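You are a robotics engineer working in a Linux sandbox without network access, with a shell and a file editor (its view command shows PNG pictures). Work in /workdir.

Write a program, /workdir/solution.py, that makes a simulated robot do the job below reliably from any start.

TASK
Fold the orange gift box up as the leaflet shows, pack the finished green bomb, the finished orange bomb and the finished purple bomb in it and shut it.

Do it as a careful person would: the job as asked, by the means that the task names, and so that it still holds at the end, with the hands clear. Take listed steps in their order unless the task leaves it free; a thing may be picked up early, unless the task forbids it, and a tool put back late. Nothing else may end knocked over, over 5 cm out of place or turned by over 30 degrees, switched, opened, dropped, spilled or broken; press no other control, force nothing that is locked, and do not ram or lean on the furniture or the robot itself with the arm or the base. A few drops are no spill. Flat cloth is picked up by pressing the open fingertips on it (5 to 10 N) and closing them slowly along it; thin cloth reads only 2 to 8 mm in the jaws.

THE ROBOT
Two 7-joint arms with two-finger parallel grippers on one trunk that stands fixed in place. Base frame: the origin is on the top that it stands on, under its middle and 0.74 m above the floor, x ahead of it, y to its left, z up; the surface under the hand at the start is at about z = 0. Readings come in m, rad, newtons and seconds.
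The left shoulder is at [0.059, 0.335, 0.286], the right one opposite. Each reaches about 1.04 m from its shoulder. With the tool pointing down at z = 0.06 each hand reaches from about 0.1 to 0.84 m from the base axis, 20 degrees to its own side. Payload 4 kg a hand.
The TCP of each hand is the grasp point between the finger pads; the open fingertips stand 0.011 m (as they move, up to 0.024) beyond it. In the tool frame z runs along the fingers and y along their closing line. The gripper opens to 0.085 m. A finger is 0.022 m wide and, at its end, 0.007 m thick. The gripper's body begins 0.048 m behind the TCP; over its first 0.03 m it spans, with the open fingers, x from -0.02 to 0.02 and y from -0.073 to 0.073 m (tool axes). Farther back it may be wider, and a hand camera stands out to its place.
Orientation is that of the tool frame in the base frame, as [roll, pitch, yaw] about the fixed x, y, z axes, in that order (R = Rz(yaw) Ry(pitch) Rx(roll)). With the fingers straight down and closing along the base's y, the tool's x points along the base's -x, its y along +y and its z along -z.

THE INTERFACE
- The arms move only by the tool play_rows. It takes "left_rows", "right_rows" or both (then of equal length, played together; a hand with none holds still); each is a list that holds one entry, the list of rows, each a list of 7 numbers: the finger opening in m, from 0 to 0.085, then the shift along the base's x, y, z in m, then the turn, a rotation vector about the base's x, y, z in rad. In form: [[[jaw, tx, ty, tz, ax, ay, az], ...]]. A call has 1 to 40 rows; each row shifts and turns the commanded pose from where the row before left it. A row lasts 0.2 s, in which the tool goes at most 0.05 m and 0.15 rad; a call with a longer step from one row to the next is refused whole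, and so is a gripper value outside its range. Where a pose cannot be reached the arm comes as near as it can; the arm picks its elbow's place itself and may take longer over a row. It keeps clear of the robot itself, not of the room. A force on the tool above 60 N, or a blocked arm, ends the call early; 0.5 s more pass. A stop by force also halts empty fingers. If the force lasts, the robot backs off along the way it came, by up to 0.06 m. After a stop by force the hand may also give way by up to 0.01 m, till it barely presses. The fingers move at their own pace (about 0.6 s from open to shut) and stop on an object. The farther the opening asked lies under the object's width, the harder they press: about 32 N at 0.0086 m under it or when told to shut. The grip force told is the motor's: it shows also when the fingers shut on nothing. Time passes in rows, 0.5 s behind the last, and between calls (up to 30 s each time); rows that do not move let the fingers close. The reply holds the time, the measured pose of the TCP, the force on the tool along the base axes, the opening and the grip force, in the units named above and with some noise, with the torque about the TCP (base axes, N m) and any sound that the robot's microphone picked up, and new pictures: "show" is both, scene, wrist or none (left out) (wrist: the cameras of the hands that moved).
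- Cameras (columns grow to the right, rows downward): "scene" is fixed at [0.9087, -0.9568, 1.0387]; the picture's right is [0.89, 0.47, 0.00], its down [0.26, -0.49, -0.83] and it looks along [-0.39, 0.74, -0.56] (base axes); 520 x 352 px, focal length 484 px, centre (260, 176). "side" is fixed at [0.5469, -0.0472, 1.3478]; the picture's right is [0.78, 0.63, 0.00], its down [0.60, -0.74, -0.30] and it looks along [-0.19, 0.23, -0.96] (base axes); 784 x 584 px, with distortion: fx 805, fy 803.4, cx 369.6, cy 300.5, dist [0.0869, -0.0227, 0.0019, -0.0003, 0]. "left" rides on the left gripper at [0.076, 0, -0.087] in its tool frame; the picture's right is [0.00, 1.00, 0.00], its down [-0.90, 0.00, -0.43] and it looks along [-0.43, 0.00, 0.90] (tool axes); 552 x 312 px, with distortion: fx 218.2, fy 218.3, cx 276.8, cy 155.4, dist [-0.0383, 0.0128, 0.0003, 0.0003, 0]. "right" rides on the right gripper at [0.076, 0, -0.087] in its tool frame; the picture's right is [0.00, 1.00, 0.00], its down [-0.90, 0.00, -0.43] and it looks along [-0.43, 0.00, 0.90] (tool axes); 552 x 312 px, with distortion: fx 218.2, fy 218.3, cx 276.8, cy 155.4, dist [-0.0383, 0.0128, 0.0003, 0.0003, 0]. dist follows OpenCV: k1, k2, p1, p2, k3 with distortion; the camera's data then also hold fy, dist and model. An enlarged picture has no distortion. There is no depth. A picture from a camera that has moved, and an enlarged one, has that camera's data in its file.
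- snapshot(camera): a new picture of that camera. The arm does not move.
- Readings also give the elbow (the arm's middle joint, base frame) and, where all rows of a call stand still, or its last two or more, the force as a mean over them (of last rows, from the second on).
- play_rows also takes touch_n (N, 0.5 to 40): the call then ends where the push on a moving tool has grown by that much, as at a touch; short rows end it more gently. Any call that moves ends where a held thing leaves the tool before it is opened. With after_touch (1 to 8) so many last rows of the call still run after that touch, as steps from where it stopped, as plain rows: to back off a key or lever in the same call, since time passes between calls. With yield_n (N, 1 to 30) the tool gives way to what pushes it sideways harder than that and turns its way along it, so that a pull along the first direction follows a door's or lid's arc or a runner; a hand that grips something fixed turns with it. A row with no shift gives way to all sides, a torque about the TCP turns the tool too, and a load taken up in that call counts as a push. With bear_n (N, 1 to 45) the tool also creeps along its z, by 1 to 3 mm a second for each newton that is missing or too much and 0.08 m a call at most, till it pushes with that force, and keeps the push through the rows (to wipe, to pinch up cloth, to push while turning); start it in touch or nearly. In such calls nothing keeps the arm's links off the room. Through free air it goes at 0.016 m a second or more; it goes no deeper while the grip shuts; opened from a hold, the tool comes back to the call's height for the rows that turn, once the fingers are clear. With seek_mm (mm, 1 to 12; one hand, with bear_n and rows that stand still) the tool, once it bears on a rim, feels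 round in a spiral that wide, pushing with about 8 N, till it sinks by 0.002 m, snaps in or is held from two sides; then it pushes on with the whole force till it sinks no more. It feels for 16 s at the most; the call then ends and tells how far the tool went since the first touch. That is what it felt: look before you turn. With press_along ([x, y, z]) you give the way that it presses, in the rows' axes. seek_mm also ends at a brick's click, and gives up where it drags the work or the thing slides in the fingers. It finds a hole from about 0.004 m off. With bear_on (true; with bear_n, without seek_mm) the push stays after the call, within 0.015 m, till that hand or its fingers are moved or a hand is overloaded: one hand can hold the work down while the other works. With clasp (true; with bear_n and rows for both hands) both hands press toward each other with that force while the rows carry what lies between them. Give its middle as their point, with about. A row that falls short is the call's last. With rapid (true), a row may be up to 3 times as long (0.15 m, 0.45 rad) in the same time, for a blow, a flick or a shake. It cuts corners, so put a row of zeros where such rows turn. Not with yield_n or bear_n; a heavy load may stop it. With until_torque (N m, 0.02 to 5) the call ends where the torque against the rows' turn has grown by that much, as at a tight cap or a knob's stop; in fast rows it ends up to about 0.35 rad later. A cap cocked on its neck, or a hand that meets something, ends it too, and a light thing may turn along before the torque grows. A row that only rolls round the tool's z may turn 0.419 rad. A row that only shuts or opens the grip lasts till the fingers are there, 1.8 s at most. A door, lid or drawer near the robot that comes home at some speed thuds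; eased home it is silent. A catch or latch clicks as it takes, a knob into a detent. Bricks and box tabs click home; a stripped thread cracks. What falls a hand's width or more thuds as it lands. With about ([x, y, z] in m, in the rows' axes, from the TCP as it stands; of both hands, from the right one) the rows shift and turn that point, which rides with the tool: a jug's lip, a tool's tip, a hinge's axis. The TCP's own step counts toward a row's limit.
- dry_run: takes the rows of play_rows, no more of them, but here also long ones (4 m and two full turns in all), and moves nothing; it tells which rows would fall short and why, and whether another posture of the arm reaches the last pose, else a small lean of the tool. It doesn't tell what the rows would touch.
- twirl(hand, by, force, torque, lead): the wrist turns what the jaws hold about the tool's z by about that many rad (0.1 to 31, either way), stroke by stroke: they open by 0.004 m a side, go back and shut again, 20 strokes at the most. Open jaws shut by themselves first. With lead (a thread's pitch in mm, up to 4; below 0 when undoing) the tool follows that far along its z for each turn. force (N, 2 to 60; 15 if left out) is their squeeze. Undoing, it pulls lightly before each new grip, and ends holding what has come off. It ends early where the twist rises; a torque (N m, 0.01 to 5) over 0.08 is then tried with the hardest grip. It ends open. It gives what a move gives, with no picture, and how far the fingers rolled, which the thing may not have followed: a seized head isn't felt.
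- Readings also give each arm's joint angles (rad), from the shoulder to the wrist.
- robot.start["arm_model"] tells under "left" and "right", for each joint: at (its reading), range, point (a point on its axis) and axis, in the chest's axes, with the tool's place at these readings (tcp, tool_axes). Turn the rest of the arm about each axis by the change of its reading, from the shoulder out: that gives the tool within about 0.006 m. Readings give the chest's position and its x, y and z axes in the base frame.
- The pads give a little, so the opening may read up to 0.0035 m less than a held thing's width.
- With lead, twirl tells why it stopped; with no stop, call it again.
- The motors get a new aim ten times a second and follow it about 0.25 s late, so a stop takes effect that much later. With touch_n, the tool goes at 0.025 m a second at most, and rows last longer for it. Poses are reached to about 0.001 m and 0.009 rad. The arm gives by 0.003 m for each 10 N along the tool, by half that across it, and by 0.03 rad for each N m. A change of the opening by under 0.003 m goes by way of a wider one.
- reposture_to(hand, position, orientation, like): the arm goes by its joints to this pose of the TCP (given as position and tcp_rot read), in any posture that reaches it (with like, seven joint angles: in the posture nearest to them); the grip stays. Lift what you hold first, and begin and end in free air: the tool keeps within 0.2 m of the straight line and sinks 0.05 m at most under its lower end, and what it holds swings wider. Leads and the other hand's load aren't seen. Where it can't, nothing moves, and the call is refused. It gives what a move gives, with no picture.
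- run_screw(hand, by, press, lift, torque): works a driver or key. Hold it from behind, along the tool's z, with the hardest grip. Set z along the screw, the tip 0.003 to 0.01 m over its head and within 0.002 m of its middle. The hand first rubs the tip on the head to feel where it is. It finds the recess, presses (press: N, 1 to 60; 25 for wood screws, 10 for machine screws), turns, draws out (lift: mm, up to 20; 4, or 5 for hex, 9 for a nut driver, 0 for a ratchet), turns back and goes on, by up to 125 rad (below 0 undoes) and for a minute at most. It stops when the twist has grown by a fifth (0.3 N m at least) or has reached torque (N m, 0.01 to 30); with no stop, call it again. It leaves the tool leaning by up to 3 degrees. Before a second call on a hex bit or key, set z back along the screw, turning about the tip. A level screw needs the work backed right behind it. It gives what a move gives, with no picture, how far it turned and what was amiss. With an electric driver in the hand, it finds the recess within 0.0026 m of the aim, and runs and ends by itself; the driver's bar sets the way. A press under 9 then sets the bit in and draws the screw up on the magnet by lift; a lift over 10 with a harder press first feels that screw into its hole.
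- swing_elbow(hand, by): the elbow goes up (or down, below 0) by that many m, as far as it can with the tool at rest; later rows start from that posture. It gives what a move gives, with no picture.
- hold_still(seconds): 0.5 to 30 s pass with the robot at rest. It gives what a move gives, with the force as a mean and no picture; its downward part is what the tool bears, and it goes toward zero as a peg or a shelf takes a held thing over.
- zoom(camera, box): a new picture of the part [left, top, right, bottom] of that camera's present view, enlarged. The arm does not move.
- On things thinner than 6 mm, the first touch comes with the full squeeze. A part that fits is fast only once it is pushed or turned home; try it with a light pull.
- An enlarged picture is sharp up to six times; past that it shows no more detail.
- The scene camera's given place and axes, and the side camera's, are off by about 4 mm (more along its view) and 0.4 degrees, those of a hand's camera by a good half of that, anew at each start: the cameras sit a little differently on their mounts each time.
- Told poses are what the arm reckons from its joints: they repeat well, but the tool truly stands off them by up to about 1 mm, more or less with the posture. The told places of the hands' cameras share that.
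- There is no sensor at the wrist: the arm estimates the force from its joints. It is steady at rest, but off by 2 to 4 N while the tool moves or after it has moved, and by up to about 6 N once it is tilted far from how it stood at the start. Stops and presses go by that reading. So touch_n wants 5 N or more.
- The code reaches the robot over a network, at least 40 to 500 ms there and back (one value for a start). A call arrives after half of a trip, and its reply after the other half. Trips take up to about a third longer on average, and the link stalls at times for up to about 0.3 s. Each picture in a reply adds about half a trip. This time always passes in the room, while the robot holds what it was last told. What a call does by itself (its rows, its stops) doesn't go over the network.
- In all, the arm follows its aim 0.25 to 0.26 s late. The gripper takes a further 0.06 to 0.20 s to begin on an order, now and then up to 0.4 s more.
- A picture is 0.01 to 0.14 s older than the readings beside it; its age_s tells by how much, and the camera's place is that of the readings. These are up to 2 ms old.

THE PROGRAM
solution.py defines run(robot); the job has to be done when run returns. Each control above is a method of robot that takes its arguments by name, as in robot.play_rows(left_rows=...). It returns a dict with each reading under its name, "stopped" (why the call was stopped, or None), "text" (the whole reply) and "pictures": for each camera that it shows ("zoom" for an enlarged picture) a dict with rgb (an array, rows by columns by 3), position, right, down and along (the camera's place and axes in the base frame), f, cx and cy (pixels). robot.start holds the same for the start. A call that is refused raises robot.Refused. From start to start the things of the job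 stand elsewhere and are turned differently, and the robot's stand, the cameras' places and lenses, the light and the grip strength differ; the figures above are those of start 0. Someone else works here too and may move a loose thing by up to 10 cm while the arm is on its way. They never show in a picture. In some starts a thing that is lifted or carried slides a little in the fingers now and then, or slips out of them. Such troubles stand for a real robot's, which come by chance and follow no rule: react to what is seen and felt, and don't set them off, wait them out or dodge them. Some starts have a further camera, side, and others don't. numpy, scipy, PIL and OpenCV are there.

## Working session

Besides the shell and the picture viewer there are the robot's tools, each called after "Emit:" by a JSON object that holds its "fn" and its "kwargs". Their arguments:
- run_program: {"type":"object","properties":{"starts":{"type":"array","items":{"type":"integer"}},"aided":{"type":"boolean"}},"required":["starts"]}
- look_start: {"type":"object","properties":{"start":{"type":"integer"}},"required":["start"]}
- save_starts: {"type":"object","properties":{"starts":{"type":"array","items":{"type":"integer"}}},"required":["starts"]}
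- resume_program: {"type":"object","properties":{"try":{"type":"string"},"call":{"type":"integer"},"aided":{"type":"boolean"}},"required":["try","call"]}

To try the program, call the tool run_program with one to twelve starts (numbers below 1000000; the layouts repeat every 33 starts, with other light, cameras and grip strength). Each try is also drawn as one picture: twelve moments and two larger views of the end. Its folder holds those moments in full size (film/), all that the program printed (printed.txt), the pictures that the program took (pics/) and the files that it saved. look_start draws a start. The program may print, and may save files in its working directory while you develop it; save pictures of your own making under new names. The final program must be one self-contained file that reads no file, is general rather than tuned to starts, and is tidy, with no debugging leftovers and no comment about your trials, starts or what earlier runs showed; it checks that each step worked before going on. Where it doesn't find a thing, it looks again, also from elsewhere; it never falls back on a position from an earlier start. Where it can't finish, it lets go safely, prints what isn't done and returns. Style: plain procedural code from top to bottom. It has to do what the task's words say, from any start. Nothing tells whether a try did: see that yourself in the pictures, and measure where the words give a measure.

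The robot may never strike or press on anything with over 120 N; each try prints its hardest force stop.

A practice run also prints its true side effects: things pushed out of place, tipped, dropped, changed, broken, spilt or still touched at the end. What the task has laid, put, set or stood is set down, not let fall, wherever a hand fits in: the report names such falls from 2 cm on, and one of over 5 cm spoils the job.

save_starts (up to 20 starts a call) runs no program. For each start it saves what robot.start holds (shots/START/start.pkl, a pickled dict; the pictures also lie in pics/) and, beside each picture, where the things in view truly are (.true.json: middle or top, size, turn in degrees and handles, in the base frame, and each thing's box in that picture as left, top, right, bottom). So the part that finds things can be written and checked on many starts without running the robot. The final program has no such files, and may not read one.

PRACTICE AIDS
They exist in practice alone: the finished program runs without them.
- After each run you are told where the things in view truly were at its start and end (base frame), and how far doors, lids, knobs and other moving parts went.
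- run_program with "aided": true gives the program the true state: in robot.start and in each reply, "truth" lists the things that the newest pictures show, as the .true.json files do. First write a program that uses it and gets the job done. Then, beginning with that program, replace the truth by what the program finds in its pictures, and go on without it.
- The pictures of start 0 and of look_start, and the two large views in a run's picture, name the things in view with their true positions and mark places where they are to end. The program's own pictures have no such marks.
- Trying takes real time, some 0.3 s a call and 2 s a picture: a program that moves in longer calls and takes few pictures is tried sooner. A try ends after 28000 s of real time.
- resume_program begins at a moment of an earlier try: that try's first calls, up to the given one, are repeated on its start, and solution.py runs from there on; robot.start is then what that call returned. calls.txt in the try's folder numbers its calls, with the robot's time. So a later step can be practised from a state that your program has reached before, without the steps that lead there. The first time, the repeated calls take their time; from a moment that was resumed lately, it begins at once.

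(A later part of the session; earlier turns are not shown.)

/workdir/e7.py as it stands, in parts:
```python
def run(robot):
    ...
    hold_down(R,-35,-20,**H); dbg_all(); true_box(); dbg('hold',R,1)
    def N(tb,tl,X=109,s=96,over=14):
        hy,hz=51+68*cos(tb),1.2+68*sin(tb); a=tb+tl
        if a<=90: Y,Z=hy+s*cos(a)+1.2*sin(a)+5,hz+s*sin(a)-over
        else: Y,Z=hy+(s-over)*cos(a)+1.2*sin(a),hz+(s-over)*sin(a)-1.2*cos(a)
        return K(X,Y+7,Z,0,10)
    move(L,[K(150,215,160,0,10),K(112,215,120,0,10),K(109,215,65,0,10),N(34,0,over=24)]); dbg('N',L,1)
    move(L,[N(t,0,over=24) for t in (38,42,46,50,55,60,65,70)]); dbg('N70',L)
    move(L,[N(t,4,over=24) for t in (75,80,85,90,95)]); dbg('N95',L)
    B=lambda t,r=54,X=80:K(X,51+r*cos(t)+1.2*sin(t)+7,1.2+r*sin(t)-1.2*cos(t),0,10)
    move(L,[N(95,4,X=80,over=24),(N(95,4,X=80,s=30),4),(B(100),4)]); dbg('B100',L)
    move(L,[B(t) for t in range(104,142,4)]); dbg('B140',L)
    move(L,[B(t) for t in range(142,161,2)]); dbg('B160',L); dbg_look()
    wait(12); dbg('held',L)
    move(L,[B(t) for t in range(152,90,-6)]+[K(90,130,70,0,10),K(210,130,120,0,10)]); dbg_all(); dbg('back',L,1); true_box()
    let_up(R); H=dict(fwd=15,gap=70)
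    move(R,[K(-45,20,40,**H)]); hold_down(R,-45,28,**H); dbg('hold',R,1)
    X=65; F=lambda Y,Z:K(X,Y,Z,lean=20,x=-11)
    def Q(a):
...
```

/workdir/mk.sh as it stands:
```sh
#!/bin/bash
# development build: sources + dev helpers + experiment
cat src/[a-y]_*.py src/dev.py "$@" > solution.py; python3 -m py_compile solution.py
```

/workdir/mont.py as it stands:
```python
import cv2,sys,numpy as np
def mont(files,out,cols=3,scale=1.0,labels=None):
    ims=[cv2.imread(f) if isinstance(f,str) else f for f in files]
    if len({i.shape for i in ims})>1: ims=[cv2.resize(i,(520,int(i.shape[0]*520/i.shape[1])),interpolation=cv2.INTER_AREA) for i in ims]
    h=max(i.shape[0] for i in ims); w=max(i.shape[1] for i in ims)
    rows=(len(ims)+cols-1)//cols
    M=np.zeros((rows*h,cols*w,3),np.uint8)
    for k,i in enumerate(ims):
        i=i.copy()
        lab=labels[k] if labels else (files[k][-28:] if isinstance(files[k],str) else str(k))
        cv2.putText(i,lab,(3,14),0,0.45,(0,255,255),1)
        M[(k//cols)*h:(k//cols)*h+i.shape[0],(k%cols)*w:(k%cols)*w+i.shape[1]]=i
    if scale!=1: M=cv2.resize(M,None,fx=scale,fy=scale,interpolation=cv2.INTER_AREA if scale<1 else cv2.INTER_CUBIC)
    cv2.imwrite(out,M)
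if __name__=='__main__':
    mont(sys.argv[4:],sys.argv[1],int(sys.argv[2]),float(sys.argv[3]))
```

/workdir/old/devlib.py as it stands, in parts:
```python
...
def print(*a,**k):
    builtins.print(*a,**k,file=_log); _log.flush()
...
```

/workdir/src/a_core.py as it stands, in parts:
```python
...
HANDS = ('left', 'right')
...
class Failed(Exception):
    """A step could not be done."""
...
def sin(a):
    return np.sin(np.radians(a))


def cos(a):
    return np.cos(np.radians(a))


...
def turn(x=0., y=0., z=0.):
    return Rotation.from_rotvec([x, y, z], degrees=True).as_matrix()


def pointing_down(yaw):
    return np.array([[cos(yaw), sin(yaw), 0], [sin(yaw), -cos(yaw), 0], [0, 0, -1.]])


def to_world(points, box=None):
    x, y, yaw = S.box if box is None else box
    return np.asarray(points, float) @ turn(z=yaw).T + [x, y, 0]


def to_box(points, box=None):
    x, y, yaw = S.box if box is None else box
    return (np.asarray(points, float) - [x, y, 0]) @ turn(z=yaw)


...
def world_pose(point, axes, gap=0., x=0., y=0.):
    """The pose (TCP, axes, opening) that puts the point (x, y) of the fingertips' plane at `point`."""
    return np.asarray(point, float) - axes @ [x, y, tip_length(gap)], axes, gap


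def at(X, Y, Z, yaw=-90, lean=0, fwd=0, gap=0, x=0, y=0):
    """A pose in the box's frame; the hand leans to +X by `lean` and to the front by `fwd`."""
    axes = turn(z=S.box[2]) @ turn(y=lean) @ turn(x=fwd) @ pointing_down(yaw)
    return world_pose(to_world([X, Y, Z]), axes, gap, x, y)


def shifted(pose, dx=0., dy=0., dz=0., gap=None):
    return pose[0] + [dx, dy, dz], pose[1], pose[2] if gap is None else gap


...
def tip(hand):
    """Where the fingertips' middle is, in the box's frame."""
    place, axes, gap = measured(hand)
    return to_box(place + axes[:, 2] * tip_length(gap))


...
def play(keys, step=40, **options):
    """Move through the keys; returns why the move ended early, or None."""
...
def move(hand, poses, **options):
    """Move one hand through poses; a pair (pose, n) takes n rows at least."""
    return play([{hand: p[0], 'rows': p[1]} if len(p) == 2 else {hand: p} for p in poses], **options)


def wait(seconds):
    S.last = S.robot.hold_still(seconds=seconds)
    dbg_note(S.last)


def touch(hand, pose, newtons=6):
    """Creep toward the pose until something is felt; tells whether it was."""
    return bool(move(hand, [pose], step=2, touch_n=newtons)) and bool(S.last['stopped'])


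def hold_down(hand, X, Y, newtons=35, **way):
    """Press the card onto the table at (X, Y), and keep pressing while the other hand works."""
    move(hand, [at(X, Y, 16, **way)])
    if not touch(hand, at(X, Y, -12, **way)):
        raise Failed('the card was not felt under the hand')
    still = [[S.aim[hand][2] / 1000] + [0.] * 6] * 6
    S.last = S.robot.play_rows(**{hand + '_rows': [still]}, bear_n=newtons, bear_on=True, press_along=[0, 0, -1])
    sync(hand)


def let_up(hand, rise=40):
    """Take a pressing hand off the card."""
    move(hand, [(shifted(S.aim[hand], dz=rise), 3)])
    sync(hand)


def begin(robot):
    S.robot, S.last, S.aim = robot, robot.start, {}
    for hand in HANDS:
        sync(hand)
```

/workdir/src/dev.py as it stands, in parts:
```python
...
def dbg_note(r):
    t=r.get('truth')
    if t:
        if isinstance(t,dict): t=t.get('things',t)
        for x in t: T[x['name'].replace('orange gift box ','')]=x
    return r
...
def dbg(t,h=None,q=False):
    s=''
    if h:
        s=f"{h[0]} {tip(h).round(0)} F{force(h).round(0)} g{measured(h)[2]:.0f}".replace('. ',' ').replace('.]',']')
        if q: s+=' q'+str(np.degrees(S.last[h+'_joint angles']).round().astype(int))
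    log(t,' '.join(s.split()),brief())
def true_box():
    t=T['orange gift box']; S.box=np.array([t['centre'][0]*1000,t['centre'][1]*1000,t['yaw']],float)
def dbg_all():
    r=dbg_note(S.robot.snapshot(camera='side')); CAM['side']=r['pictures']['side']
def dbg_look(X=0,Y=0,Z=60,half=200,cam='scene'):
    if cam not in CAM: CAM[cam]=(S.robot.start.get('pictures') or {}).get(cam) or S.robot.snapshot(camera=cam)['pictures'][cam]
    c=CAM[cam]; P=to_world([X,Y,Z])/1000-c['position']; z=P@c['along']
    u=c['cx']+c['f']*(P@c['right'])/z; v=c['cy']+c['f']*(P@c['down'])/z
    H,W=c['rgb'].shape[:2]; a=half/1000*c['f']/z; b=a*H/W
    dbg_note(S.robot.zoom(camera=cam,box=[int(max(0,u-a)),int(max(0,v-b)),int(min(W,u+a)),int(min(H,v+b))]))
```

```bash
cd /workdir; cat > sim.py <<'EOF'
"""Local replica: box blank + two floating 2F-85 hands, with the robot's play_rows interface."""
import mujoco, numpy as np, cv2, pickle
from scipy.spatial.transform import Rotation as Rot
from scipy.spatial import ConvexHull
meshes={}
def f(v,k=1e-3): return ' '.join(f'{x*k:.6g}' for x in np.ravel(v))
def mesh(name,pts,extra=''):
    meshes[name]=np.array(pts,float); return f'<geom name="{name}" type="mesh" mesh="{name}" {extra}/>'
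def box(name,lo,hi,extra=''):
    lo,hi=np.array(lo,float),np.array(hi,float)
    return f'<geom name="{name}" type="box" pos="{f((lo+hi)/2)}" size="{f(abs(hi-lo)/2)}" {extra}/>'
CARD='class="card"'; HINGES={}
def panel(name,org,par,axis,L,shape,kids=''):
    o=np.array([*org,0.]); HINGES[name]=.4*L/208
    if len(shape)==2: g=box(name,np.array([*shape[0],-1.25])-o,np.array([*shape[1],1.25])-o,CARD)
    else: g=mesh(name,[np.array([*p,z])-o for p in shape for z in(-1.25,1.25)],CARD)
    return f'<body name="{name}" pos="{f(o-[*par,0])}"><joint name="{name}" axis="{f(axis,1)}" stiffness="{HINGES[name]}" damping=".004" armature="2e-5"/>{g}{kids}</body>'
def blank():
    b=''
    def ears(t,n): return ''.join(panel(c+n+'E',(s*104,t*51),(0,t*51),(0,-s,0),63,[(s*x,t*y) for x,y in((104,54),(151.5,54),(151.5,102),(130,117),(104,117))]) for s,c in((1,'R'),(-1,'L')))
    b+=panel('FW',(0,-51),(0,0),(-1,0,0),208,[(-104,-119),(104,-51)],ears(-1,'F'))
    w=''.join(panel(c+'LW',(s*96.3,119.2),(0,119.2),(0,-s,0),91,[(s*x,y) for x,y in((96.3,123),(104,123),(128,129),(148,146),(158,165),(158,193),(99,214),(96.3,214))]) for s,c in((1,'R'),(-1,'L')))
    tk=panel('TF',(0,218.1),(0,119.2),(1,0,0),188,[(s*x,y) for s in(1,-1) for x,y in((94,218.1),(94,260),(87.5,275.5),(72,282))])
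    b+=panel('BW',(0,51),(0,0),(1,0,0),208,[(-104,51),(104,119.2)],ears(1,'B')+panel('L',(0,119.2),(0,51),(1,0,0),197,[(-98.5,119.2),(98.5,218.1)],w+tk))
    for s,c in((1,'R'),(-1,'L')):
        i=panel(c+'IW',(s*181.4,0),(s*175.5,0),(0,-s,0),98,[(s*181.4,49),(s*181.4,-49),(s*248.5,46),(s*248.5,-46)])
        b+=panel(c+'OW',(s*107,0),(0,0),(0,-s,0),105,[(s*107,-52.5),(s*175.5,52.5)],panel(c+'WT',(s*175.5,0),(s*107,0),(0,-s,0),105,[(s*175.5,-52.5),(s*181.4,52.5)],i))
    return box('base',(-107,-51,-1.25),(107,51,1.25),CARD)+b
def hand(h):
    Z=138.5; H='class="hand"'; o=''; eq=''
    def prism(n,yz,org,w,e=H): return mesh(n,[(x,s*(y-org[0]),z-org[1]) for y,z in yz for x in(-w,w)],e)
    for s,c in((1,'+'),(-1,'-')):
        n=h+c; J=f'axis="{s} 0 0" damping=".05" armature=".001"'
        fo=(50.2,104.9)
        o+=f'<body pos="{f((0,s*13.2,60.9-Z))}"><joint name="{n}a" {J}/>'+prism(n+'link',[(9,65),(17,57),(54,101),(46,109)],(13.2,60.9),19.5)
        o+=f'<body pos="{f((0,s*37,44))}"><joint name="{n}b" {J}/>'+box(n+'pad',(-11,s*(42.7-fo[0]),111.9-fo[1]),(11,s*(49.7-fo[0]),149.4-fo[1]),'class="hand" friction="1"')
        o+=prism(n+'fol',[(49.7,143),(55.5,142),(57,122),(70.7,107),(73,98),(68,93),(47,100),(49.7,112)],fo,10.5)+'</body></body>'
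        o+=f'<body pos="{f((0,s*30.6,54.9-Z))}"><joint name="{n}c" {J}/>'+prism(n+'drv',[(26,49),(26,61),(68,57),(66,44)],(30.6,54.9),12)+prism(n+'cpl',[(56,51),(68,48),(73,100),(63,100)],(30.6,54.9),9)+'</body>'
        eq+=f'<joint joint1="{n}b" joint2="{n}a" polycoef="0 -1 0 0 0" solref=".004 1" solimp=".99 .999 .001"/><joint joint1="{n}c" joint2="{n}a" solref=".004 1" solimp=".99 .999 .001"/>'
    eq+=f'<joint joint1="{h}-a" joint2="{h}+a" solref=".004 1" solimp=".99 .999 .001"/>'
    a=lambda v:24-v
    o+=box(h+'palm',(-20,-38,a(115)),(20,38,a(72+16)),H)+mesh(h+'body',[(39*np.cos(t),39*np.sin(t),z) for t in np.arange(10)*.6283 for z in(a(110),a(340))],H)
    o+=box(h+'cube',(-55,-17,a(145)),(-20,17,a(105)),H)+box(h+'cam',(62,-15,a(140)),(98,15,a(103)),H)+box(h+'vis',(38,-48,a(195)),(75,48,a(150)),H)
    j=''.join(f'<joint name="{h}{k}" type="slide" axis="{ax}" stiffness="2600" damping="90"/>' for k,ax in zip('xyz',('1 0 0','0 1 0','0 0 1')))
    return f'<body name="{h}" gravcomp="1"><inertial pos="0 0 0" mass="1" diaginertia=".005 .005 .005"/>{j}<joint name="{h}r" type="ball" stiffness="33" damping="1"/>{o}</body>',eq
def build(mu):
    hl,el=hand('l'); hr,er=hand('r'); b=blank()
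    bombs=''.join(f'<body name="bomb{i}" pos="{-1-i*.1} 0 .026"><freejoint/><geom name="bomb{i}" type="cylinder" size=".028 .026" mass=".06" contype="8" conaffinity="15"/></body>' for i in range(3))
    xml=f'''<mujoco><option timestep=".002" integrator="implicitfast" cone="elliptic" impratio="10"><flag multiccd="enable"/></option>
<default><geom solref=".005 1" solimp=".95 .99 .0005"/><default class="card"><geom density="220" friction="{mu}" contype="1" conaffinity="15"/></default><default class="hand"><geom density="30" friction=".6" contype="2" conaffinity="13"/></default></default>
<asset>{''.join(f'<mesh name="{n}" vertex="{f(v)}"/>' for n,v in meshes.items())}</asset>
<worldbody><geom name="table" type="plane" size="2 2 .1" friction="{mu}" contype="4" conaffinity="11"/><body name="base" pos="0 0 .00125"><freejoint/>{b}</body>{hl}{hr}{bombs}</worldbody><equality>{el}{er}</equality>
<actuator><position name="l" joint="l+a" kp="12" kv=".2" forcerange="-3.6 3.6"/><position name="r" joint="r+a" kp="12" kv=".2" forcerange="-3.6 3.6"/></actuator></mujoco>'''
    return mujoco.MjModel.from_xml_string(xml)
def th(g): return np.arcsin(37/57.49)-np.arcsin((g*500-5.7)/57.49)
def gp(t): return (57.49*np.sin(np.arcsin(37/57.49)-t)+5.7)/500
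NAMES=dict(FW='front wall',BW='back wall',L='lid',TF='tuck flap',**{c+k:n+' '+v for c,n in(('R','right'),('L','left')) for k,v in dict(FE='front ear',BE='back ear',LW='lid wing',OW='outer wall',WT='wall top',IW='inner wall').items()})
class Robot:
    class Refused(Exception): pass
    def __init__(s,box=(344,-185.5,91),rest=None,mu=.5,state=None,gain=.55):
        s.m=m=build(mu); s.d=d=mujoco.MjData(m); s.gain=gain; s.seen={}; s.frames=[]; s.bear={}
        d.qpos[:2]=np.array(box[:2])/1000; d.qpos[3:7]=Rot.from_euler('z',box[2],degrees=True).as_quat(scalar_first=True)
        s.adr=np.array([m.joint(n).qposadr[0] for n in HINGES]); n=len(s.adr); s.anchor=np.zeros(n); s.dirn=np.zeros(n); s.fast=np.zeros(n); s.slow=np.zeros(n); s.latched=set()
        for k,v in (rest or {}).items():
            i=list(HINGES).index(k); s.fast[i]=d.qpos[s.adr[i]]=np.radians(v); s.dirn[i]=np.sign(v)
            if k[1:]=='IW' and v==90: s.latched.add(k[0])
        m.qpos_spring[s.adr]=s.fast
        s.aim={h:[np.array([.35,y,.35]),Rot.from_matrix([[1,0,0],[0,-1,0],[0,0,-1]]),0.] for h,y in(('l',.3),('r',-.5))}
        for h in 'lr':
            s.drive(h,*s.aim[h]); a=m.joint(h+'x').qposadr[0]; d.qpos[a:a+7]=m.qpos_spring[a:a+7]
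        if state: s.load(state)
        s.advance(.3); s.start=s.reply(); s.start['pictures']={}
    def save(s,n): pickle.dump((s.d.qpos,s.m.qpos_spring,s.anchor,s.dirn,s.fast,s.slow,s.aim,s.bear,s.latched),open(f'/tmp/st_{n}.pkl','wb'))
    def load(s,n):
        s.d.qpos[:],s.m.qpos_spring[:],s.anchor,s.dirn,s.fast,s.slow,s.aim,s.bear,s.latched=pickle.load(open(f'/tmp/st_{n}.pkl','rb'))
        for h in 'lr': s.drive(h,*s.aim[h])
    def drive(s,h,p,R,g):
        a=s.m.joint(h+'x').qposadr[0]; s.m.qpos_spring[a:a+3]=p; s.m.qpos_spring[a+3:a+7]=R.as_quat(scalar_first=True); s.d.ctrl['lr'.index(h)]=th(g)+(.3 if g<.0003 else 0)
    def pose(s,h):
        a=s.m.joint(h+'x').qposadr[0]; q=s.d.qpos; return q[a:a+3].copy(),Rot.from_quat(q[a+3:a+7],scalar_first=True)
    def force(s,h):
        a=s.m.joint(h+'x').qposadr[0]; v=s.m.joint(h+'x').dofadr[0]; return 2600*(s.d.qpos[a:a+3]-s.m.qpos_spring[a:a+3])+90*s.d.qvel[v:v+3]
    def advance(s,t):
        m,d=s.m,s.d
        for _ in range(round(t/.02)):
            mujoco.mj_step(m,d,10); q=d.qpos[s.adr]; r=s.fast+s.slow; e=q-r; y=np.radians(10)
            rev=(e*s.dirn<-np.radians(8))|((s.dirn==0)&(abs(e)>y)); s.anchor[rev]=r[rev]; s.fast[rev]=r[rev]; s.slow[rev]=0; s.dirn[rev]=np.sign(e[rev])
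            over=np.maximum((q-s.anchor)*s.dirn-y,0); s.fast=s.anchor+s.dirn*np.maximum((s.fast-s.anchor)*s.dirn,s.gain*over)
            s.slow+=s.dirn*np.maximum(s.anchor*s.dirn+(s.gain+.11)*over-(s.fast+s.slow)*s.dirn,0)*.02/12
            m.qpos_spring[s.adr]=s.fast+s.slow
            for c in 'RL':
                i=[list(HINGES).index(c+k) for k in('OW','WT','IW')]
                if c not in s.latched and abs(np.degrees(q[i].sum())-270)<4 and abs(np.degrees(q[i[0]])-90)<6: s.latched.add(c)
                if c in s.latched: m.qpos_spring[s.adr[i]]=np.pi/2; m.jnt_stiffness[[m.joint(c+k).id for k in('OW','WT','IW')]]=3
        F=np.zeros(6); now={}
        for i in range(d.ncon):
            a,b=sorted(m.geom(g).name for g in d.contact[i].geom)
            if 'table' in(a,b) and a[0] not in 'lr': continue
            mujoco.mj_contactForce(m,d,i,F); now[a+':'+b]=now.get(a+':'+b,0)+F[0]
        for k,v in now.items(): s.seen[k]=max(s.seen.get(k,0),v)
    def contacts(s):
        o=' '.join(f'{k}={v:.0f}' for k,v in s.seen.items() if v>.5); s.seen={}; return o
    def reply(s,stopped=None):
        r=dict(stopped=stopped,text='',clock=s.d.time); d=s.d
        for h in('left','right'):
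            p,R=s.pose(h[0]); r.update({h+'_position':p,h+'_tcp_rot':R.as_euler('xyz'),h+'_contact_force':s.force(h[0]),h+'_finger_gap':max(0,gp(d.joint(h[0]+'+a').qpos[0])),h+'_joint angles':[0]*7,h+'_grip_force':d.actuator(h[0]).force[0]/.114})
        M=d.body('base').xmat.reshape(3,3)
        r['truth']=[dict(name='orange gift box',centre=d.qpos[:3].copy(),yaw=np.degrees(np.arctan2(M[1,0],M[0,0])),tilt=int(np.degrees(np.arccos(min(1,M[2,2])))))]+[dict(name=NAMES[n],now=np.degrees(d.qpos[a])) for n,a in zip(HINGES,s.adr)]
        return r
    def play_rows(s,left_rows=None,right_rows=None,touch_n=None,bear_n=None,bear_on=False,press_along=None,**kw):
        rows={h:r[0] for h,r in(('l',left_rows),('r',right_rows)) if r}; F0={h:s.force(h) for h in rows}; stop=None
        for h in 'lr':
            if h in rows: s.bear.pop(h,None)
            elif h not in s.bear: s.aim[h][:2]=s.pose(h); s.drive(h,*s.aim[h])
        for i in range(len(next(iter(rows.values())))):
            for k in range(10):
                for h in rows:
                    r=rows[h][i]; a=s.aim[h]; assert np.linalg.norm(r[1:4])<=.0501 and np.linalg.norm(r[4:])<=.1501
                    a[0]=a[0]+np.array(r[1:4])/10; a[1]=Rot.from_rotvec(np.array(r[4:])/10)*a[1]; a[2]+=np.clip((r[0]-a[2])/(10-k),-.0028,.0028)
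                    if bear_n: u=np.array(press_along,float); a[0]=a[0]+u*np.clip(bear_n+s.force(h)@u,-20,20)*2e-5
                    s.drive(h,*a)
                s.advance(.02)
                for h in rows:
                    if np.linalg.norm(s.force(h))>60: stop='the force passed its limit'
                    if touch_n and np.linalg.norm(s.force(h)-F0[h])>touch_n: stop='force changed by'
                if stop: break
            if stop: break
        if stop:
            for h in rows: s.aim[h][:2]=s.pose(h); s.drive(h,*s.aim[h])
        else:
            for h in rows: s.aim[h][2]=rows[h][-1][0]; s.drive(h,*s.aim[h])
        if bear_on: s.bear.update({h:1 for h in rows})
        s.advance(.5); return s.reply(stop)
    def hold_still(s,seconds): s.advance(seconds); return s.reply()
    def draw(s,centre,half,az,el,size=300):
        m,d=s.m,s.d; az,el=np.radians([az,el]); v=np.array([np.cos(az)*np.cos(el),np.sin(az)*np.cos(el),np.sin(el)]); r=np.array([-np.sin(az),np.cos(az),0]); u=np.cross(v,r)
        B=np.array([r,-u,v]); im=np.full((size,size,3),235,np.uint8); zb=np.full((size,size),-9e9); k=size/2/half; gy,gx=np.mgrid[:size,:size]
        for g in range(1,m.ngeom):
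            z=m.geom_size[g]; n=m.geom(g).name
            if m.geom_type[g]==7: i=m.geom_dataid[g]; P=m.mesh_vert[m.mesh_vertadr[i]:][:m.mesh_vertnum[i]]
            elif m.geom_type[g]==5: P=np.array([(z[0]*np.cos(t),z[0]*np.sin(t),e*z[1]) for t in np.arange(12)*.5236 for e in(1,-1)])
            else: P=np.array([(a,b,c) for a in(1,-1) for b in(1,-1) for c in(1,-1)])*z
            Q=((P@d.geom_xmat[g].reshape(3,3).T+d.geom_xpos[g])*1000-centre)@B.T*k+[size/2,size/2,0]
            col=np.array((200,120,90) if n[0]=='l' else (90,170,90) if n[0]=='r' else (160,60,160) if 'bomb' in n else (40,130,240) if n[-1] not in 'E' and n[1:]!='LW' else (40,200,240)); H=ConvexHull(Q)
            for t,e in zip(H.simplices,H.equations):
                if e[2]<.02: continue
                M=cv2.fillConvexPoly(np.zeros((size,size),np.uint8),(Q[t,:2]*16).astype(np.int32),1,shift=4)>0
                zz=np.minimum(-(e[0]*gx[M]+e[1]*gy[M]+e[3])/e[2],Q[t,2].max()); ok=zz>zb[M]; yy,xx=gy[M][ok],gx[M][ok]; zb[yy,xx]=zz[ok]; im[yy,xx]=col*(.65+.35*(e[:3]@[.3,-.6,.74]))
        im[(abs(np.diff(zb,axis=0,append=-9e9))>6*k)|(abs(np.diff(zb,axis=1,append=-9e9))>6*k)]=30
        return im
EOF
cat > loc.py <<'EOF'
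"""usage: python3 loc.py exp.py  - runs an experiment on the local replica; exp may define SIM=dict(...)"""
import sys,glob,time,sim,numpy as np,cv2
from mont import mont
def load(exp):
    G={}; exec(''.join(open(f).read() for f in sorted(glob.glob('src/[a-y]_*.py'))+['src/dev.py',exp]),G); G['LOCAL']=True
    S=G['S']; ims=[]; labs=[]; G['IMS']=ims,labs; lab=['']
    def log(*a):
        if G.get('QUIET'): return
        c=S.robot.contacts(); lab[0]=str(a[0]); print(*a,'|',c) if not G.get('NOCON') else print(*a)
    def look(X=0,Y=0,Z=60,half=200,cam=None,az=-60,el=25):
        if not G.get('QUIET'): ims.append(S.robot.draw(G['to_world']([X,Y,Z]),half,S.box[2]+az,el)); labs.append(lab[0])
    G.update(log=log,dbg_look=look,dbg_view=look,dbg_all=lambda:None,dbg_save=lambda n:S.robot.save(n)); return G
if __name__=='__main__':
    G=load(sys.argv[1]); t=time.time()
    try:
        if 'local' in G: G['local'](sim)
        else: G['run'](sim.Robot(**G.get('SIM',{})))
    finally:
        ims,labs=G['IMS']; print('sim %.0fs real %.0fs'%(G['S'].robot.d.time,time.time()-t))
        if ims: mont(ims,'v/b.png',min(5,len(ims)),1,labs)
EOF
cat >> src/dev.py <<'EOF'
def dbg_view(*a,**k): pass
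def dbg_save(n): pass
LOCAL=False
EOF
sed -i 's/; dbg(\(.[a-zA-Z0-9]*.\),\([LR]\),1)/; dbg(\1,\2)/g' e7.py; sed -i "s/dbg('B100',L)/dbg('B100',L); dbg_view(az=-10); return/; s/dbg('curl84',R)/dbg('curl84',R); dbg_view(az=-170)/; s/dbg('N95',L)/dbg('N95',L); dbg_view(az=-10)/" e7.py; python3 loc.py e7.py
```

```text
a l [225 80 250] F[-0 0 -0] g0 [344 -185 91]  | 
a r [ -45 -141 200] F[ 0 -0 -0] g0 [344 -185 91]  | 
press l [-35 100 4] F[-0 0 33] g0 [344 -185 91]  | BW:l+pad=16 BW:l-pad=17
t r [ -45 -136 -4] F[0 0 0] g0 [344 -185 91]  | BW:l+pad=16 BW:l-pad=17 r+pad:table=3 r-pad:table=3
lift45 r [ -45 -111 42] F[ -1 -12 7] g0 [343 -186 91] FW=42 | r+pad:table=7 r-pad:table=7 BW:l+pad=15 BW:l-pad=17 FW:r+pad=8 FW:r-pad=7
curl84 r [-45 53 152] F[ -1 -16 12] g0 [304 -187 90 t74] BW=74 FW=49 | FW:r+pad=15 FW:r-pad=8 BW:l+pad=45 BW:l-pad=22 FW:lvis=21
free l [150 150 200] F[ 0 0 -0] g0 [334 -187 90 t32] BW=33 FW=25 | FW:lvis=18 FW:r+pad=15 FW:r-pad=5 BW:l+pad=42 BW:l-pad=26
hold r [-34 -21 9] F[-0 0 33] g62 [343 -187 90] BW=32 FW=24 L=-2 | base:r+pad=16 base:r-pad=17
N l [109 202 71] F[1 7 4] g0 [343 -187 90] BW=36 FW=24 L=-5 | base:r+pad=16 base:r-pad=16 RLW:l-pad=8
N70 l [109 121 131] F[ 0 1 -1] g0 [343 -187 90] BW=60 FW=24 L=19 RLW=2 | base:r+pad=16 base:r-pad=16 RLW:l-pad=7
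N95 l [109 43 140] F[ 0 2 -1] g0 [344 -187 90] BW=80 FW=24 L=35 RLW=4 | base:r+pad=16 base:r-pad=16 RLW:l-pad=2
B100 l [92 50 57] F[30 1 5] g0 [339 -201 96] BW=42 FW=24 L=128 RLW=10 TF=-17 | base:r+pad=16 base:r-pad=36 L:l-pad=34 RLW:l-pad=6 LBE:LOW=2 TF:rcube=3
sim 48s real 3s
```

```bash
cd /workdir; python3 - <<'EOF'
s=open('sim.py').read()
s=s.replace("            m.qpos_spring[s.adr]=s.fast+s.slow\n","            m.qpos_spring[s.adr]=s.fast+s.slow; s.peak=np.maximum(s.peak,abs(q)); m.jnt_stiffness[s.jid]=s.k*np.maximum(.95,.6/(.45*s.peak+.55*y))\n")
s=s.replace("s.latched=set()\n","s.latched=set(); s.peak=np.full(n,.175); s.jid=[m.joint(k).id for k in HINGES]; s.k=np.array(list(HINGES.values()))\n",1)
s=s.replace("s.dirn[i]=np.sign(v)\n","s.dirn[i]=np.sign(v); s.peak[i]=abs(s.fast[i])/.58+.175\n")
s=s.replace("s.bear,s.latched)","s.bear,s.latched,s.peak)").replace("s.bear,s.latched=pickle","s.bear,s.latched,s.peak=pickle")
s=s.replace('friction=".6" contype="2"','friction=".9" contype="2"')
open('sim.py','w').write(s)
EOF
python3 loc.py e7.py | tail -8
```

```text
curl84 r [-45 59 148] F[ 0 0 -0] g0 [342 -186 91] FW=17 | FW:r+pad=8 FW:r-pad=3 BW:l+pad=14 BW:l-pad=18
free l [150 150 200] F[ 0 0 -0] g0 [342 -186 91] FW=17 | BW:l+pad=15 BW:l-pad=16
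hold r [-35 -23 9] F[-0 0 33] g62 [342 -186 91] FW=17 | base:r+pad=16 base:r-pad=17
N l [109 200 69] F[-0 -0 -0] g0 [342 -186 91] FW=17 | base:r+pad=16 base:r-pad=16
N70 l [109 120 131] F[-0 -0 -0] g0 [342 -186 91] FW=17 | base:r+pad=16 base:r-pad=16
N95 l [109 42 140] F[ 0 -0 -0] g0 [342 -186 91] FW=17 | base:r+pad=16 base:r-pad=16
B100 l [80 50 55] F[ 0 -0 -0] g0 [342 -186 91] FW=17 | base:r+pad=15 base:r-pad=16
sim 48s real 3s
```

View /workdir/v/b.png

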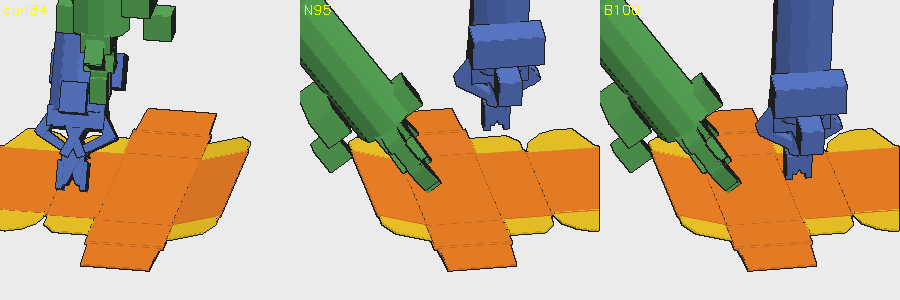

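```bash
cd /workdir; python3 - <<'EOF'
s=open('src/a_core.py').read()
a=s.index('def at(X'); b=s.index('def shifted')
s=s[:a]+'''def at(side, X, Y, Z, yaw=-90, lean=0, fwd=0, gap=0, x=0, y=0):
    """A pose in the box's frame, mirrored for side -1; the hand leans outward by `lean` and to the front by `fwd`."""
    axes = turn(z=S.box[2]) @ turn(y=side * lean) @ turn(x=fwd) @ pointing_down(yaw if side > 0 else 180 - yaw)
    return world_pose(to_world([side * X, Y, Z]), axes, gap, x, side * y)


'''+s[b:]
a=s.index('def hold_down'); b=s.index('    still =')
s=s[:a]+'''def hold_down(hand, pose, newtons=35):
    """Press the card onto the table at this pose, and keep pressing while the other hand works."""
    move(hand, [shifted(pose, dz=16)])
    if not touch(hand, shifted(pose, dz=-12)):
        raise Failed('the card was not felt under the hand')
'''+s[b:]
open('src/a_core.py','w').write(s)
EOF
cat > src/d_fold.py <<'EOF'


# ---------------------------------------------------------------- folding

def lift_edge(hand, edge, length, top=40):
    """Crease a flat flap by pressing a fingertip against its end and raising it.

    edge(r, z) is the pose with the finger's side r from the crease and z over the table."""
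    move(hand, [edge(length + 8, 30), edge(length + 8, 12)])
    level = tip(hand)[2] if touch(hand, edge(length + 8, -6)) else 0
    level = np.clip(level, -2.5, 2)
    dbg('touched', hand)
    arc = [edge((length - 6) * cos(a), level + (length - 6) * sin(a)) for a in np.linspace(0, top, 21)[1:]]
    move(hand, [(edge(length + 6, level - 3), 2), (edge(length - 6, level - 3), 4)] + arc)
    dbg('lifted', hand)
    move(hand, arc[-3:7:-2] + [edge(length + 12, level + length * sin(14))])


def raise_back_wall(side, pusher, holder):
    hold = at(-side, 35, -25, 0, fwd=40, gap=60)
    play([{holder: shifted(hold, dz=60), pusher: at(side, 112, 235, 120, 180, 10)}])
    hold_down(holder, hold)
    lift_edge(pusher, lambda r, z: at(side, 109, 51 + r, z, 180, 10, y=-7), 163.5, 34)
    dbg('creased', pusher)

    def by_wing(a, X=109):
        return at(side, X, 58 + 163 * cos(a) + 4 * sin(a), max(163 * sin(a) - 22, 6), 180, 10)

    def by_wall(a, back=0):
        return at(side, 75, 52 + 52 * cos(a) + back, 2 + 52 * sin(a), 180, 10, fwd=np.interp(a, [110, 150], [0, -20]), y=-7)

    move(pusher, [at(side, 109, 232, 6, 180, 10)] + [by_wing(a) for a in range(8, 101, 4)])
    dbg('wing', pusher)
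    dbg_view(az=-10)
    move(pusher, [by_wing(100, 75), at(side, 75, 85, 100, 180, 10), by_wall(100, 30)])
    dbg('behind', pusher)
    dbg_view(az=-10)
    move(pusher, [by_wall(a) for a in range(104, 141, 4)] + [by_wall(a) for a in range(142, 163, 2)])
    dbg('over', pusher)
    wait(10)
    dbg('held', pusher)
    dbg_view(az=-10)
    move(pusher, [by_wall(a) for a in range(156, 100, -6)] + [by_wall(100, 30), at(side, 90, 130, 70, 180, 10), at(side, 200, 130, 150, 180, 10)])
    dbg('back wall', pusher)
    let_up(holder)


def raise_front_wall(side, pusher, holder):
    hold = at(-side, 45, 30, 0, fwd=12, gap=70)
    play([{holder: shifted(hold, dz=40), pusher: at(side, 220, 100, 220, lean=20)}, {pusher: at(side, 200, -130, 150, lean=20)}])
    hold_down(holder, hold)

    def edge(r, z):
        return at(side, 65, -51 - r, z, lean=20, x=-11, y=-7)

    def push(a):
        return edge(68 * cos(a) + 1, max(68 * sin(a) - 16, 3)) if a <= 90 else edge(52 * cos(a) + 1, 2 + 52 * sin(a))

    lift_edge(pusher, edge, 68, 46)
    dbg('creased', pusher)
    move(pusher, [edge(80, 3)] + [push(a) for a in range(12, 140, 6)] + [push(a) for a in range(141, 166, 3)])
    dbg('over', pusher)
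    wait(10)
    dbg('held', pusher)
    dbg_view(az=-10)
    move(pusher, [push(a) for a in range(160, 60, -12)] + [edge(50, 50)])
    dbg('front wall', pusher)


def fold_ear(side, hand, end, top=165):
    """Sweep the ear of the back (end 1) or front (end -1) wall into the box and press it over."""
    def push(a):
        along, off = np.interp(a, [90, 150], [30, 36]), 11 * abs(cos(a)) + 4.5 * abs(sin(a)) + 1.25
        return at(side, 104 + along * cos(a) + off * sin(a), end * (51 - along * sin(a) + off * cos(a)), 16, lean=50)

    move(hand, [at(side, 185, end * 20, 24, lean=50), at(side, 180, end * 100, 20, lean=50)]
         + [push(a) for a in range(-45, top + 1, 15)])
    wait(4)
    dbg('ear', hand)
    dbg_view(100 * side, 0, 40, 120, az=-20, el=60)
    move(hand, [push(a) for a in range(top - 15, 60, -20)] + [at(side, 185, end * 20, 24, lean=50)])
    dbg('ear in', hand)
EOF
cat > e8.py <<'EOF'
def run(robot):
    begin(robot); dbg_note(robot.start); S.box=np.array([344,-185.5,91.]); L,R=HANDS
    play([{L:at(1,230,80,250,180,10),R:at(-1,35,-60,220,fwd=20)}])
    raise_back_wall(1,L,R); dbg_all(); true_box(); dbg_save('bw')
    raise_front_wall(1,L,R); dbg_all(); true_box(); dbg_save('fw')
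    move(L,[at(1,200,-110,50,lean=50)])
    fold_ear(1,L,-1); fold_ear(1,L,1); dbg_save('ears'); dbg_look(100,0,50,150)
EOF
python3 loc.py e8.py | sed 's/base:r.pad=[0-9]* //g'
```

```text
touched l [109 229 -2] F[-0 -0 0] g0 [344 -185 91]  | l+pad:table=3 l-pad:table=3
lifted l [109 189 86] F[-0 -0 -0] g0 [345 -186 91]  | l+pad:table=12 l-pad:table=1 RLW:l+pad=19
creased l [109 234 37] F[ 0 0 -0] g0 [345 -186 91]  | base:r-pad=16
wing l [109 34 139] F[ 0 -0 -0] g0 [345 -186 91]  | base:r-pad=16
behind l [75 80 53] F[ 0 -0 -0] g0 [345 -186 91]  | base:r-pad=16
over l [75 9 16] F[-0 -0 -0] g0 [345 -186 91]  | base:r-pad=16
held l [75 9 16] F[-0 -0 -0] g0 [345 -186 91]  | base:r-pad=15
back wall l [200 130 150] F[ 0 -0 -0] g0 [345 -186 91]  | base:r-pad=15
touched l [ 58 -138 2] F[ 0 -0 0] g0 [345 -186 91]  | l+pad:table=6
lifted l [ 58 -105 49] F[-0 0 -0] g0 [343 -185 92] FW=11 | l+pad:table=5 FW:l+pad=12
creased l [ 58 -142 21] F[ 0 -0 -0] g0 [343 -185 92] FW=11 | base:r-pad=14
over l [ 59 -19 33] F[ -0 -17 40] g0 [338 -185 95] FW=136 | FW:l+pad=147 FW:l-pad=162 FW:r-link=19 RFE:ROW=1 RFE:base=1 LFE:base=1
held l [ 59 -19 27] F[ 2 -17 23] g0 [337 -185 96] FW=141 LFE=-2 RFE=-2 | RFE:base=11 LFE:base=11 FW:l+pad=28 FW:r-link=20 RFE:ROW=5 LFE:LOW=5
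front wall l [ 58 -112 52] F[-0 -0 -0] g0 [338 -185 96] FW=82 | RFE:base=11 LFE:base=11 FW:l+pad=27 FW:r-link=20 RFE:ROW=5 LFE:LOW=5 FW:l-pad=2
  STOP the force passed its limit  | RFE:l-pad=35 RFE:ROW=30 RFE:l+pad=12 LFE:LOW=1
ear l [119 -28 19] F[ 7 -9 1] g0 [330 -199 102] FW=96 RFE=24 | RFE:ROW=11 RFE:l-pad=11
  STOP the force passed its limit  | RFE:ROW=36 RFE:l-pad=51
ear in l [107 -26 21] F[ 8 -6 -2] g0 [329 -207 103] FW=95 RFE=28 | 
ear l [69 31 17] F[-0 0 -0] g0 [328 -201 105] FW=82 RFE=10 | RFE:ROW=19 RFE:l-pad=9
ear in l [182 22 25] F[ 0 -0 -0] g0 [328 -201 105] FW=82 RFE=10 | base:r-pad=14
sim 107s real 7s
```

View /workdir/v/b.png

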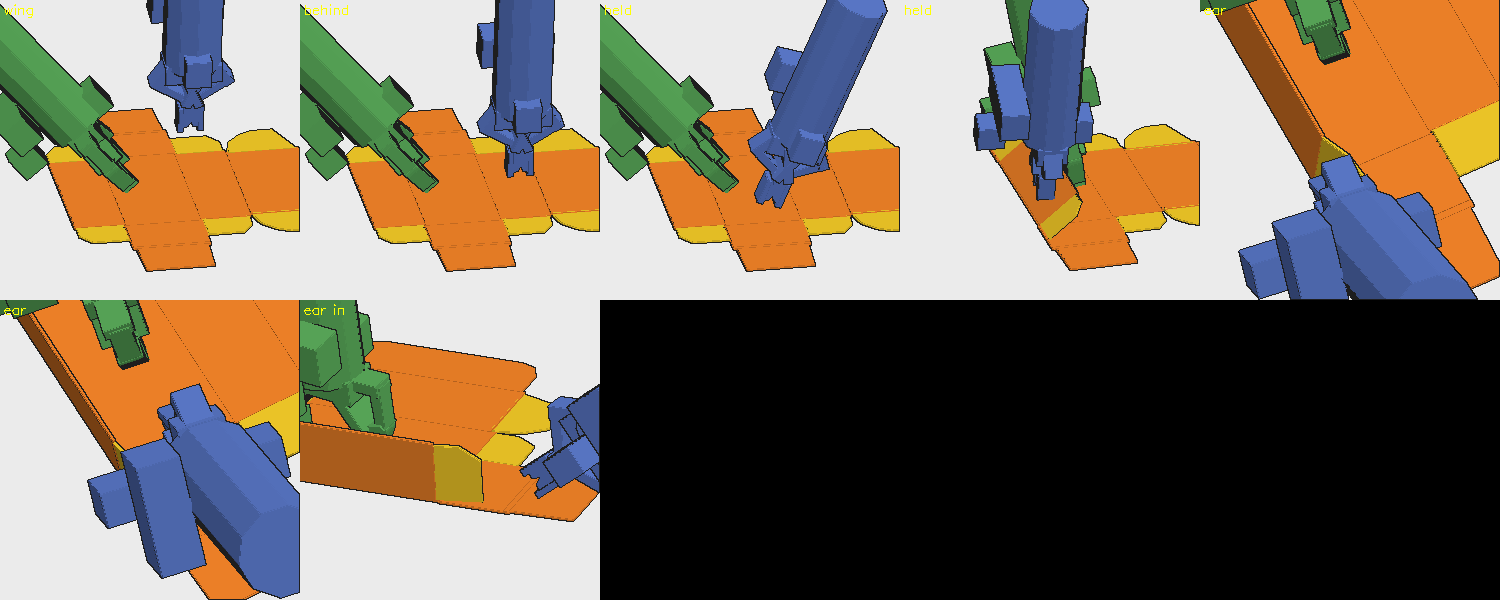

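```bash
cd /workdir; python3 - <<'EOF'
s=open('src/d_fold.py').read()
s=s.replace("at(side, 112, 235, 120, 180, 10)}","at(side, 112, 235, 120, 180)}")
s=s.replace("at(side, 109, 51 + r, z, 180, 10, y=-7), 163.5, 34)","at(side, 108, 51 + r, z, 180, -1.5, fwd=1.5, y=-7), 163.5, 34)")
a=s.index('def raise_front_wall'); b=s.index('def fold_ear')
s=s[:a]+'''def raise_front_wall(side, pusher, holder):
    hold = at(-side, 50, 24, 0, fwd=15, gap=70)
    play([{holder: shifted(hold, dz=40), pusher: at(side, 220, 100, 220, lean=20)}, {pusher: at(side, 200, -130, 150, lean=20)}])
    hold_down(holder, hold)
    lift_edge(pusher, lambda r, z: at(side, 55, -51 - r, z, fwd=1.5, x=-11), 68, 46)
    dbg('creased', pusher)

    def push(a):
        along = 52 * cos(a) if a > 90 else 68 * cos(a)
        return at(side, 55, -52 - along, 2 + 52 * sin(a) if a > 90 else max(68 * sin(a) - 16, 4), lean=20, x=-11)

    move(pusher, [at(side, 55, -132, 4, lean=20, x=-11)] + [push(a) for a in range(12, 121, 6)])
    dbg('120', pusher)
    let_up(holder, 70)
    move(pusher, [push(a) for a in range(123, 166, 3)])
    dbg('over', pusher)
    wait(10)
    dbg('held', pusher)
    dbg_view(az=-10)
    move(pusher, [push(a) for a in range(160, 60, -12)])
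    dbg('front wall', pusher)


'''+s[b:]
s=s.replace("end * (51 - along * sin(a) + off * cos(a)), 16, lean=50)","end * (51 - along * sin(a) + off * cos(a)), np.interp(a, [0, 90], [11, 20]), lean=50)")
open('src/d_fold.py','w').write(s)
EOF
sed -i 's/    move(L,\[at(1,200,-110,50,lean=50)\])/    hold_down(R,at(-1,45,0,0,fwd=15,gap=70)); move(L,[at(1,200,-110,50,lean=50)])/' e8.py
python3 loc.py e8.py | sed 's/base:r.pad=[0-9]* *//g'
```

```text
touched l [108 230 -1] F[-0 -0 1] g0 [344 -185 91]  | L:l+pad=5 RLW:l+pad=2
lifted l [108 189 87] F[-0 -0 -0] g0 [344 -186 91]  | L:l+pad=7 RLW:l+pad=3
creased l [108 234 38] F[ 0 0 -0] g0 [344 -186 91]  | 
wing l [109 34 138] F[ 0 -0 -0] g0 [344 -186 91]  | 
behind l [75 80 53] F[ 0 -0 -0] g0 [344 -186 91]  | 
over l [75 9 15] F[-0 -0 -0] g0 [344 -186 91]  | 
held l [75 9 15] F[ 0 -0 -0] g0 [344 -186 91]  | 
back wall l [200 130 150] F[ 0 -0 -0] g0 [344 -186 91]  | 
touched l [ 55 -138 -4] F[ 0 -0 0] g0 [344 -186 91]  | l+pad:table=4 l-pad:table=3
lifted l [ 55 -105 42] F[ 0 0 -0] g0 [342 -186 92] FW=13 | l+pad:table=5 l-pad:table=6 FW:l+pad=5 FW:l-pad=10
creased l [ 55 -142 14] F[ 0 -0 -0] g0 [342 -186 92] FW=13 | 
120 l [ 54 -40 57] F[-2 -8 25] g0 [337 -186 95] FW=100 | FW:l+pad=147 FW:l-pad=150
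over l [ 54 -17 31] F[ 0 -4 14] g0 [329 -187 98] FW=128 | FW:l+pad=61 FW:l-pad=89
held l [ 54 -16 26] F[ 0 -0 -0] g0 [256 -205 105] FW=66 | 
front wall l [ 54 -96 55] F[ 0 -0 -0] g0 [256 -205 105] FW=66 | 
ear l [ 71 -31 31] F[2 2 1] g0 [256 -206 105] FW=62 RFE=144 | FW:r-pad=1 RFE:l-pad=5
ear in l [183 -23 34] F[ 0 0 -0] g0 [256 -206 105] FW=70 RFE=80 | RFE:l-pad=3
ear l [71 26 30] F[-0 0 -0] g0 [256 -206 105] FW=70 RFE=80 | 
ear in l [183 17 34] F[ 0 -0 -0] g0 [256 -206 105] FW=70 RFE=80 | 
sim 116s real 8s
```

```bash
cd /workdir; sed -i 's/impratio="10"/impratio="10" noslip_iterations="3"/' sim.py; cat > t1.py <<'EOF'
def run(robot):
    begin(robot); dbg_note(robot.start); S.box=np.array([344,-185.5,91.]); L,R=HANDS; side=1
    play([{L:at(1,130,-130,150),R:at(-1,50,24,120,fwd=15,gap=70)}])
    hold_down(R,at(-side, 50, 24, 0, fwd=15, gap=70))
    lift_edge(L, lambda r, z: at(side, 55, -51 - r, z, fwd=1.5, x=-11), 68, 46)
    def push(a):
        along = 52 * cos(a) if a > 90 else 68 * cos(a)
        return at(side, 55, -52 - along, 2 + 52 * sin(a) if a > 90 else max(68 * sin(a) - 16, 4), lean=20, x=-11)
    move(L, [at(side, 55, -132, 4, lean=20, x=-11)])
    for a in range(12,121,12): move(L,[push(a-6),push(a)]); dbg(a,L)
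EOF
python3 loc.py t1.py | sed 's/base:r.pad=[0-9]* *//g'
```

```text
touched l [ 55 -138 -4] F[0 0 0] g0 [344 -186 91]  | l+pad:table=3 l-pad:table=3
lifted l [ 56 -109 44] F[ 3 -10 5] g0 [343 -185 91] FW=45 | l+pad:table=4 l-pad:table=4 FW:l+pad=6 FW:l-pad=9
12 l [ 55 -130 4] F[-0 0 -0] g0 [343 -185 91] FW=19 | FW:l+pad=3 FW:l-pad=9
24 l [ 55 -125 12] F[ 0 -0 -0] g0 [343 -185 92] FW=20 | 
36 l [ 55 -119 24] F[ 0 -4 0] g0 [343 -185 92] FW=32 | FW:l-pad=4
48 l [ 55 -111 35] F[ 1 -6 1] g0 [343 -185 92] FW=43 | FW:l-pad=6
60 l [ 56 -100 45] F[ 2 -7 4] g0 [343 -185 92] FW=56 | FW:l-pad=7
72 l [ 56 -86 51] F[ 2 -6 6] g0 [343 -185 92] FW=69 | FW:l-pad=7
84 l [ 55 -72 53] F[ 1 -5 5] g0 [343 -184 92] FW=82 | FW:l-pad=6
96 l [ 55 -60 54] F[ 0 -5 1] g0 [343 -184 92] FW=92 | FW:l-pad=5 FW:l+pad=4
108 l [ 55 -49 53] F[ 1 -6 4] g0 [343 -184 92] FW=104 | FW:l+pad=7 FW:l-pad=1
120 l [ 55 -39 49] F[ 1 -5 6] g0 [343 -184 92] FW=116 | FW:l+pad=7
sim 29s real 4s
```

```bash
cd /workdir; sed -i 's/at(side, 108, 51 + r, z, 180, -1.5, fwd=1.5, y=-7), 163.5, 34)/at(side, 109, 51 + r, z, 180, -1.5, fwd=1.5, y=-7), 166, 34)/' src/d_fold.py; python3 loc.py e8.py | sed 's/base:r.pad=[0-9]* *//g'
```

```text
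touched l [109 232 -1] F[ 0 -0 1] g0 [344 -185 91]  | L:l+pad=6
lifted l [109 191 88] F[ 0 -0 -0] g0 [344 -185 91]  | L:l+pad=9 RLW:l+pad=3
creased l [109 236 39] F[-0 0 -0] g0 [344 -185 91]  | 
wing l [109 34 138] F[ 0 -0 -0] g0 [344 -185 91]  | 
behind l [75 80 53] F[ 0 -0 -0] g0 [344 -185 91]  | 
over l [75 9 15] F[-0 -0 -0] g0 [344 -185 91]  | 
held l [75 9 15] F[-0 0 -0] g0 [344 -184 91]  | 
back wall l [200 130 150] F[ 0 -0 -0] g0 [344 -184 91]  | 
touched l [ 55 -138 -4] F[ 0 -0 0] g0 [344 -184 91]  | l+pad:table=4 l-pad:table=3
lifted l [ 56 -109 44] F[ 3 -10 5] g0 [343 -184 92] FW=45 | l+pad:table=5 l-pad:table=6 FW:l+pad=6 FW:l-pad=9
creased l [ 55 -142 14] F[ 0 -0 -0] g0 [343 -184 92] FW=19 | FW:l+pad=3 FW:l-pad=9
120 l [ 55 -39 49] F[ 0 -5 6] g0 [344 -183 92] FW=116 | FW:l-pad=7 FW:l+pad=7
over l [ 55 -16 19] F[ 0 -2 4] g0 [278 -201 103] FW=63 | FW:l+pad=7 FW:l-pad=2 FW:r-pad=5 FW:l+link=4
held l [ 55 -15 19] F[ 0 -2 3] g0 [277 -201 103] FW=62 | FW:l+link=3 FW:l-pad=2
front wall l [ 55 -95 47] F[ 0 -0 -0] g0 [277 -201 103] FW=60 | FW:l+link=3 FW:l-pad=2
ear l [ 74 -31 22] F[ 4 1 -0] g0 [277 -201 103] FW=56 RFE=145 | RFE:l-pad=4 RFE:l-link=13
ear in l [185 -22 26] F[ 0 0 -0] g0 [277 -201 103] FW=61 RFE=80 | RFE:l-pad=3
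ear l [72 27 22] F[ 0 -0 -0] g0 [277 -200 103] FW=61 RFE=80 | 
ear in l [185 18 26] F[ 0 -0 -0] g0 [277 -200 103] FW=61 RFE=80 | 
sim 116s real 17s
```

```bash
cd /workdir; cat > t1.py <<'EOF'
def run(robot):
    begin(robot); dbg_note(robot.start); S.box=np.array([344,-185.5,91.]); L,R=HANDS; side=1
    m,d=robot.m,robot.d
    for n in ('BW','L','TF','RLW'): print(n,to_box(d.body(n).xpos*1000),to_box(d.geom(n).xpos*1000),m.geom(n).size*1000)
    move(L,[at(side, 109, 225, 30, 180, -1.5, fwd=1.5, y=-7)]); dbg('a',L)
    touch(L,at(side, 109, 225, -6, 180, -1.5, fwd=1.5, y=-7)); dbg('a',L)
    for i in range(d.ncon):
        c=d.contact[i]
        if 'l+pad' in (m.geom(c.geom[0]).name,m.geom(c.geom[1]).name): print([m.geom(g).name for g in c.geom],to_box(c.pos*1000))
EOF
python3 loc.py t1.py
```

```text
BW [-0.  51.   1.2] [-0.  85.1  1.2] [104.   34.1   1.2]
L [ -0.  119.2   1.2] [ -0.  168.6   1.2] [98.5 49.5  1.2]
TF [ -0.  218.1   1.2] [  0.  249.4   1.2] [ 1.2 32.6 94. ]
RLW [ 96.3 119.2   1.2] [122.8 168.4   1.2] [ 1.2 35.3 48.3]
a l [109 232 30] F[-0 0 -0] g0 [344 -185 91]  | 
a l [109 232 -1] F[-0 -0 1] g0 [344 -185 91]  | L:l+pad=6
['L', 'l+pad'] [ 98.5 215.3   2.5]
['L', 'l+pad'] [ 97.9 215.3   2.5]
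sim 7s real 1s
```

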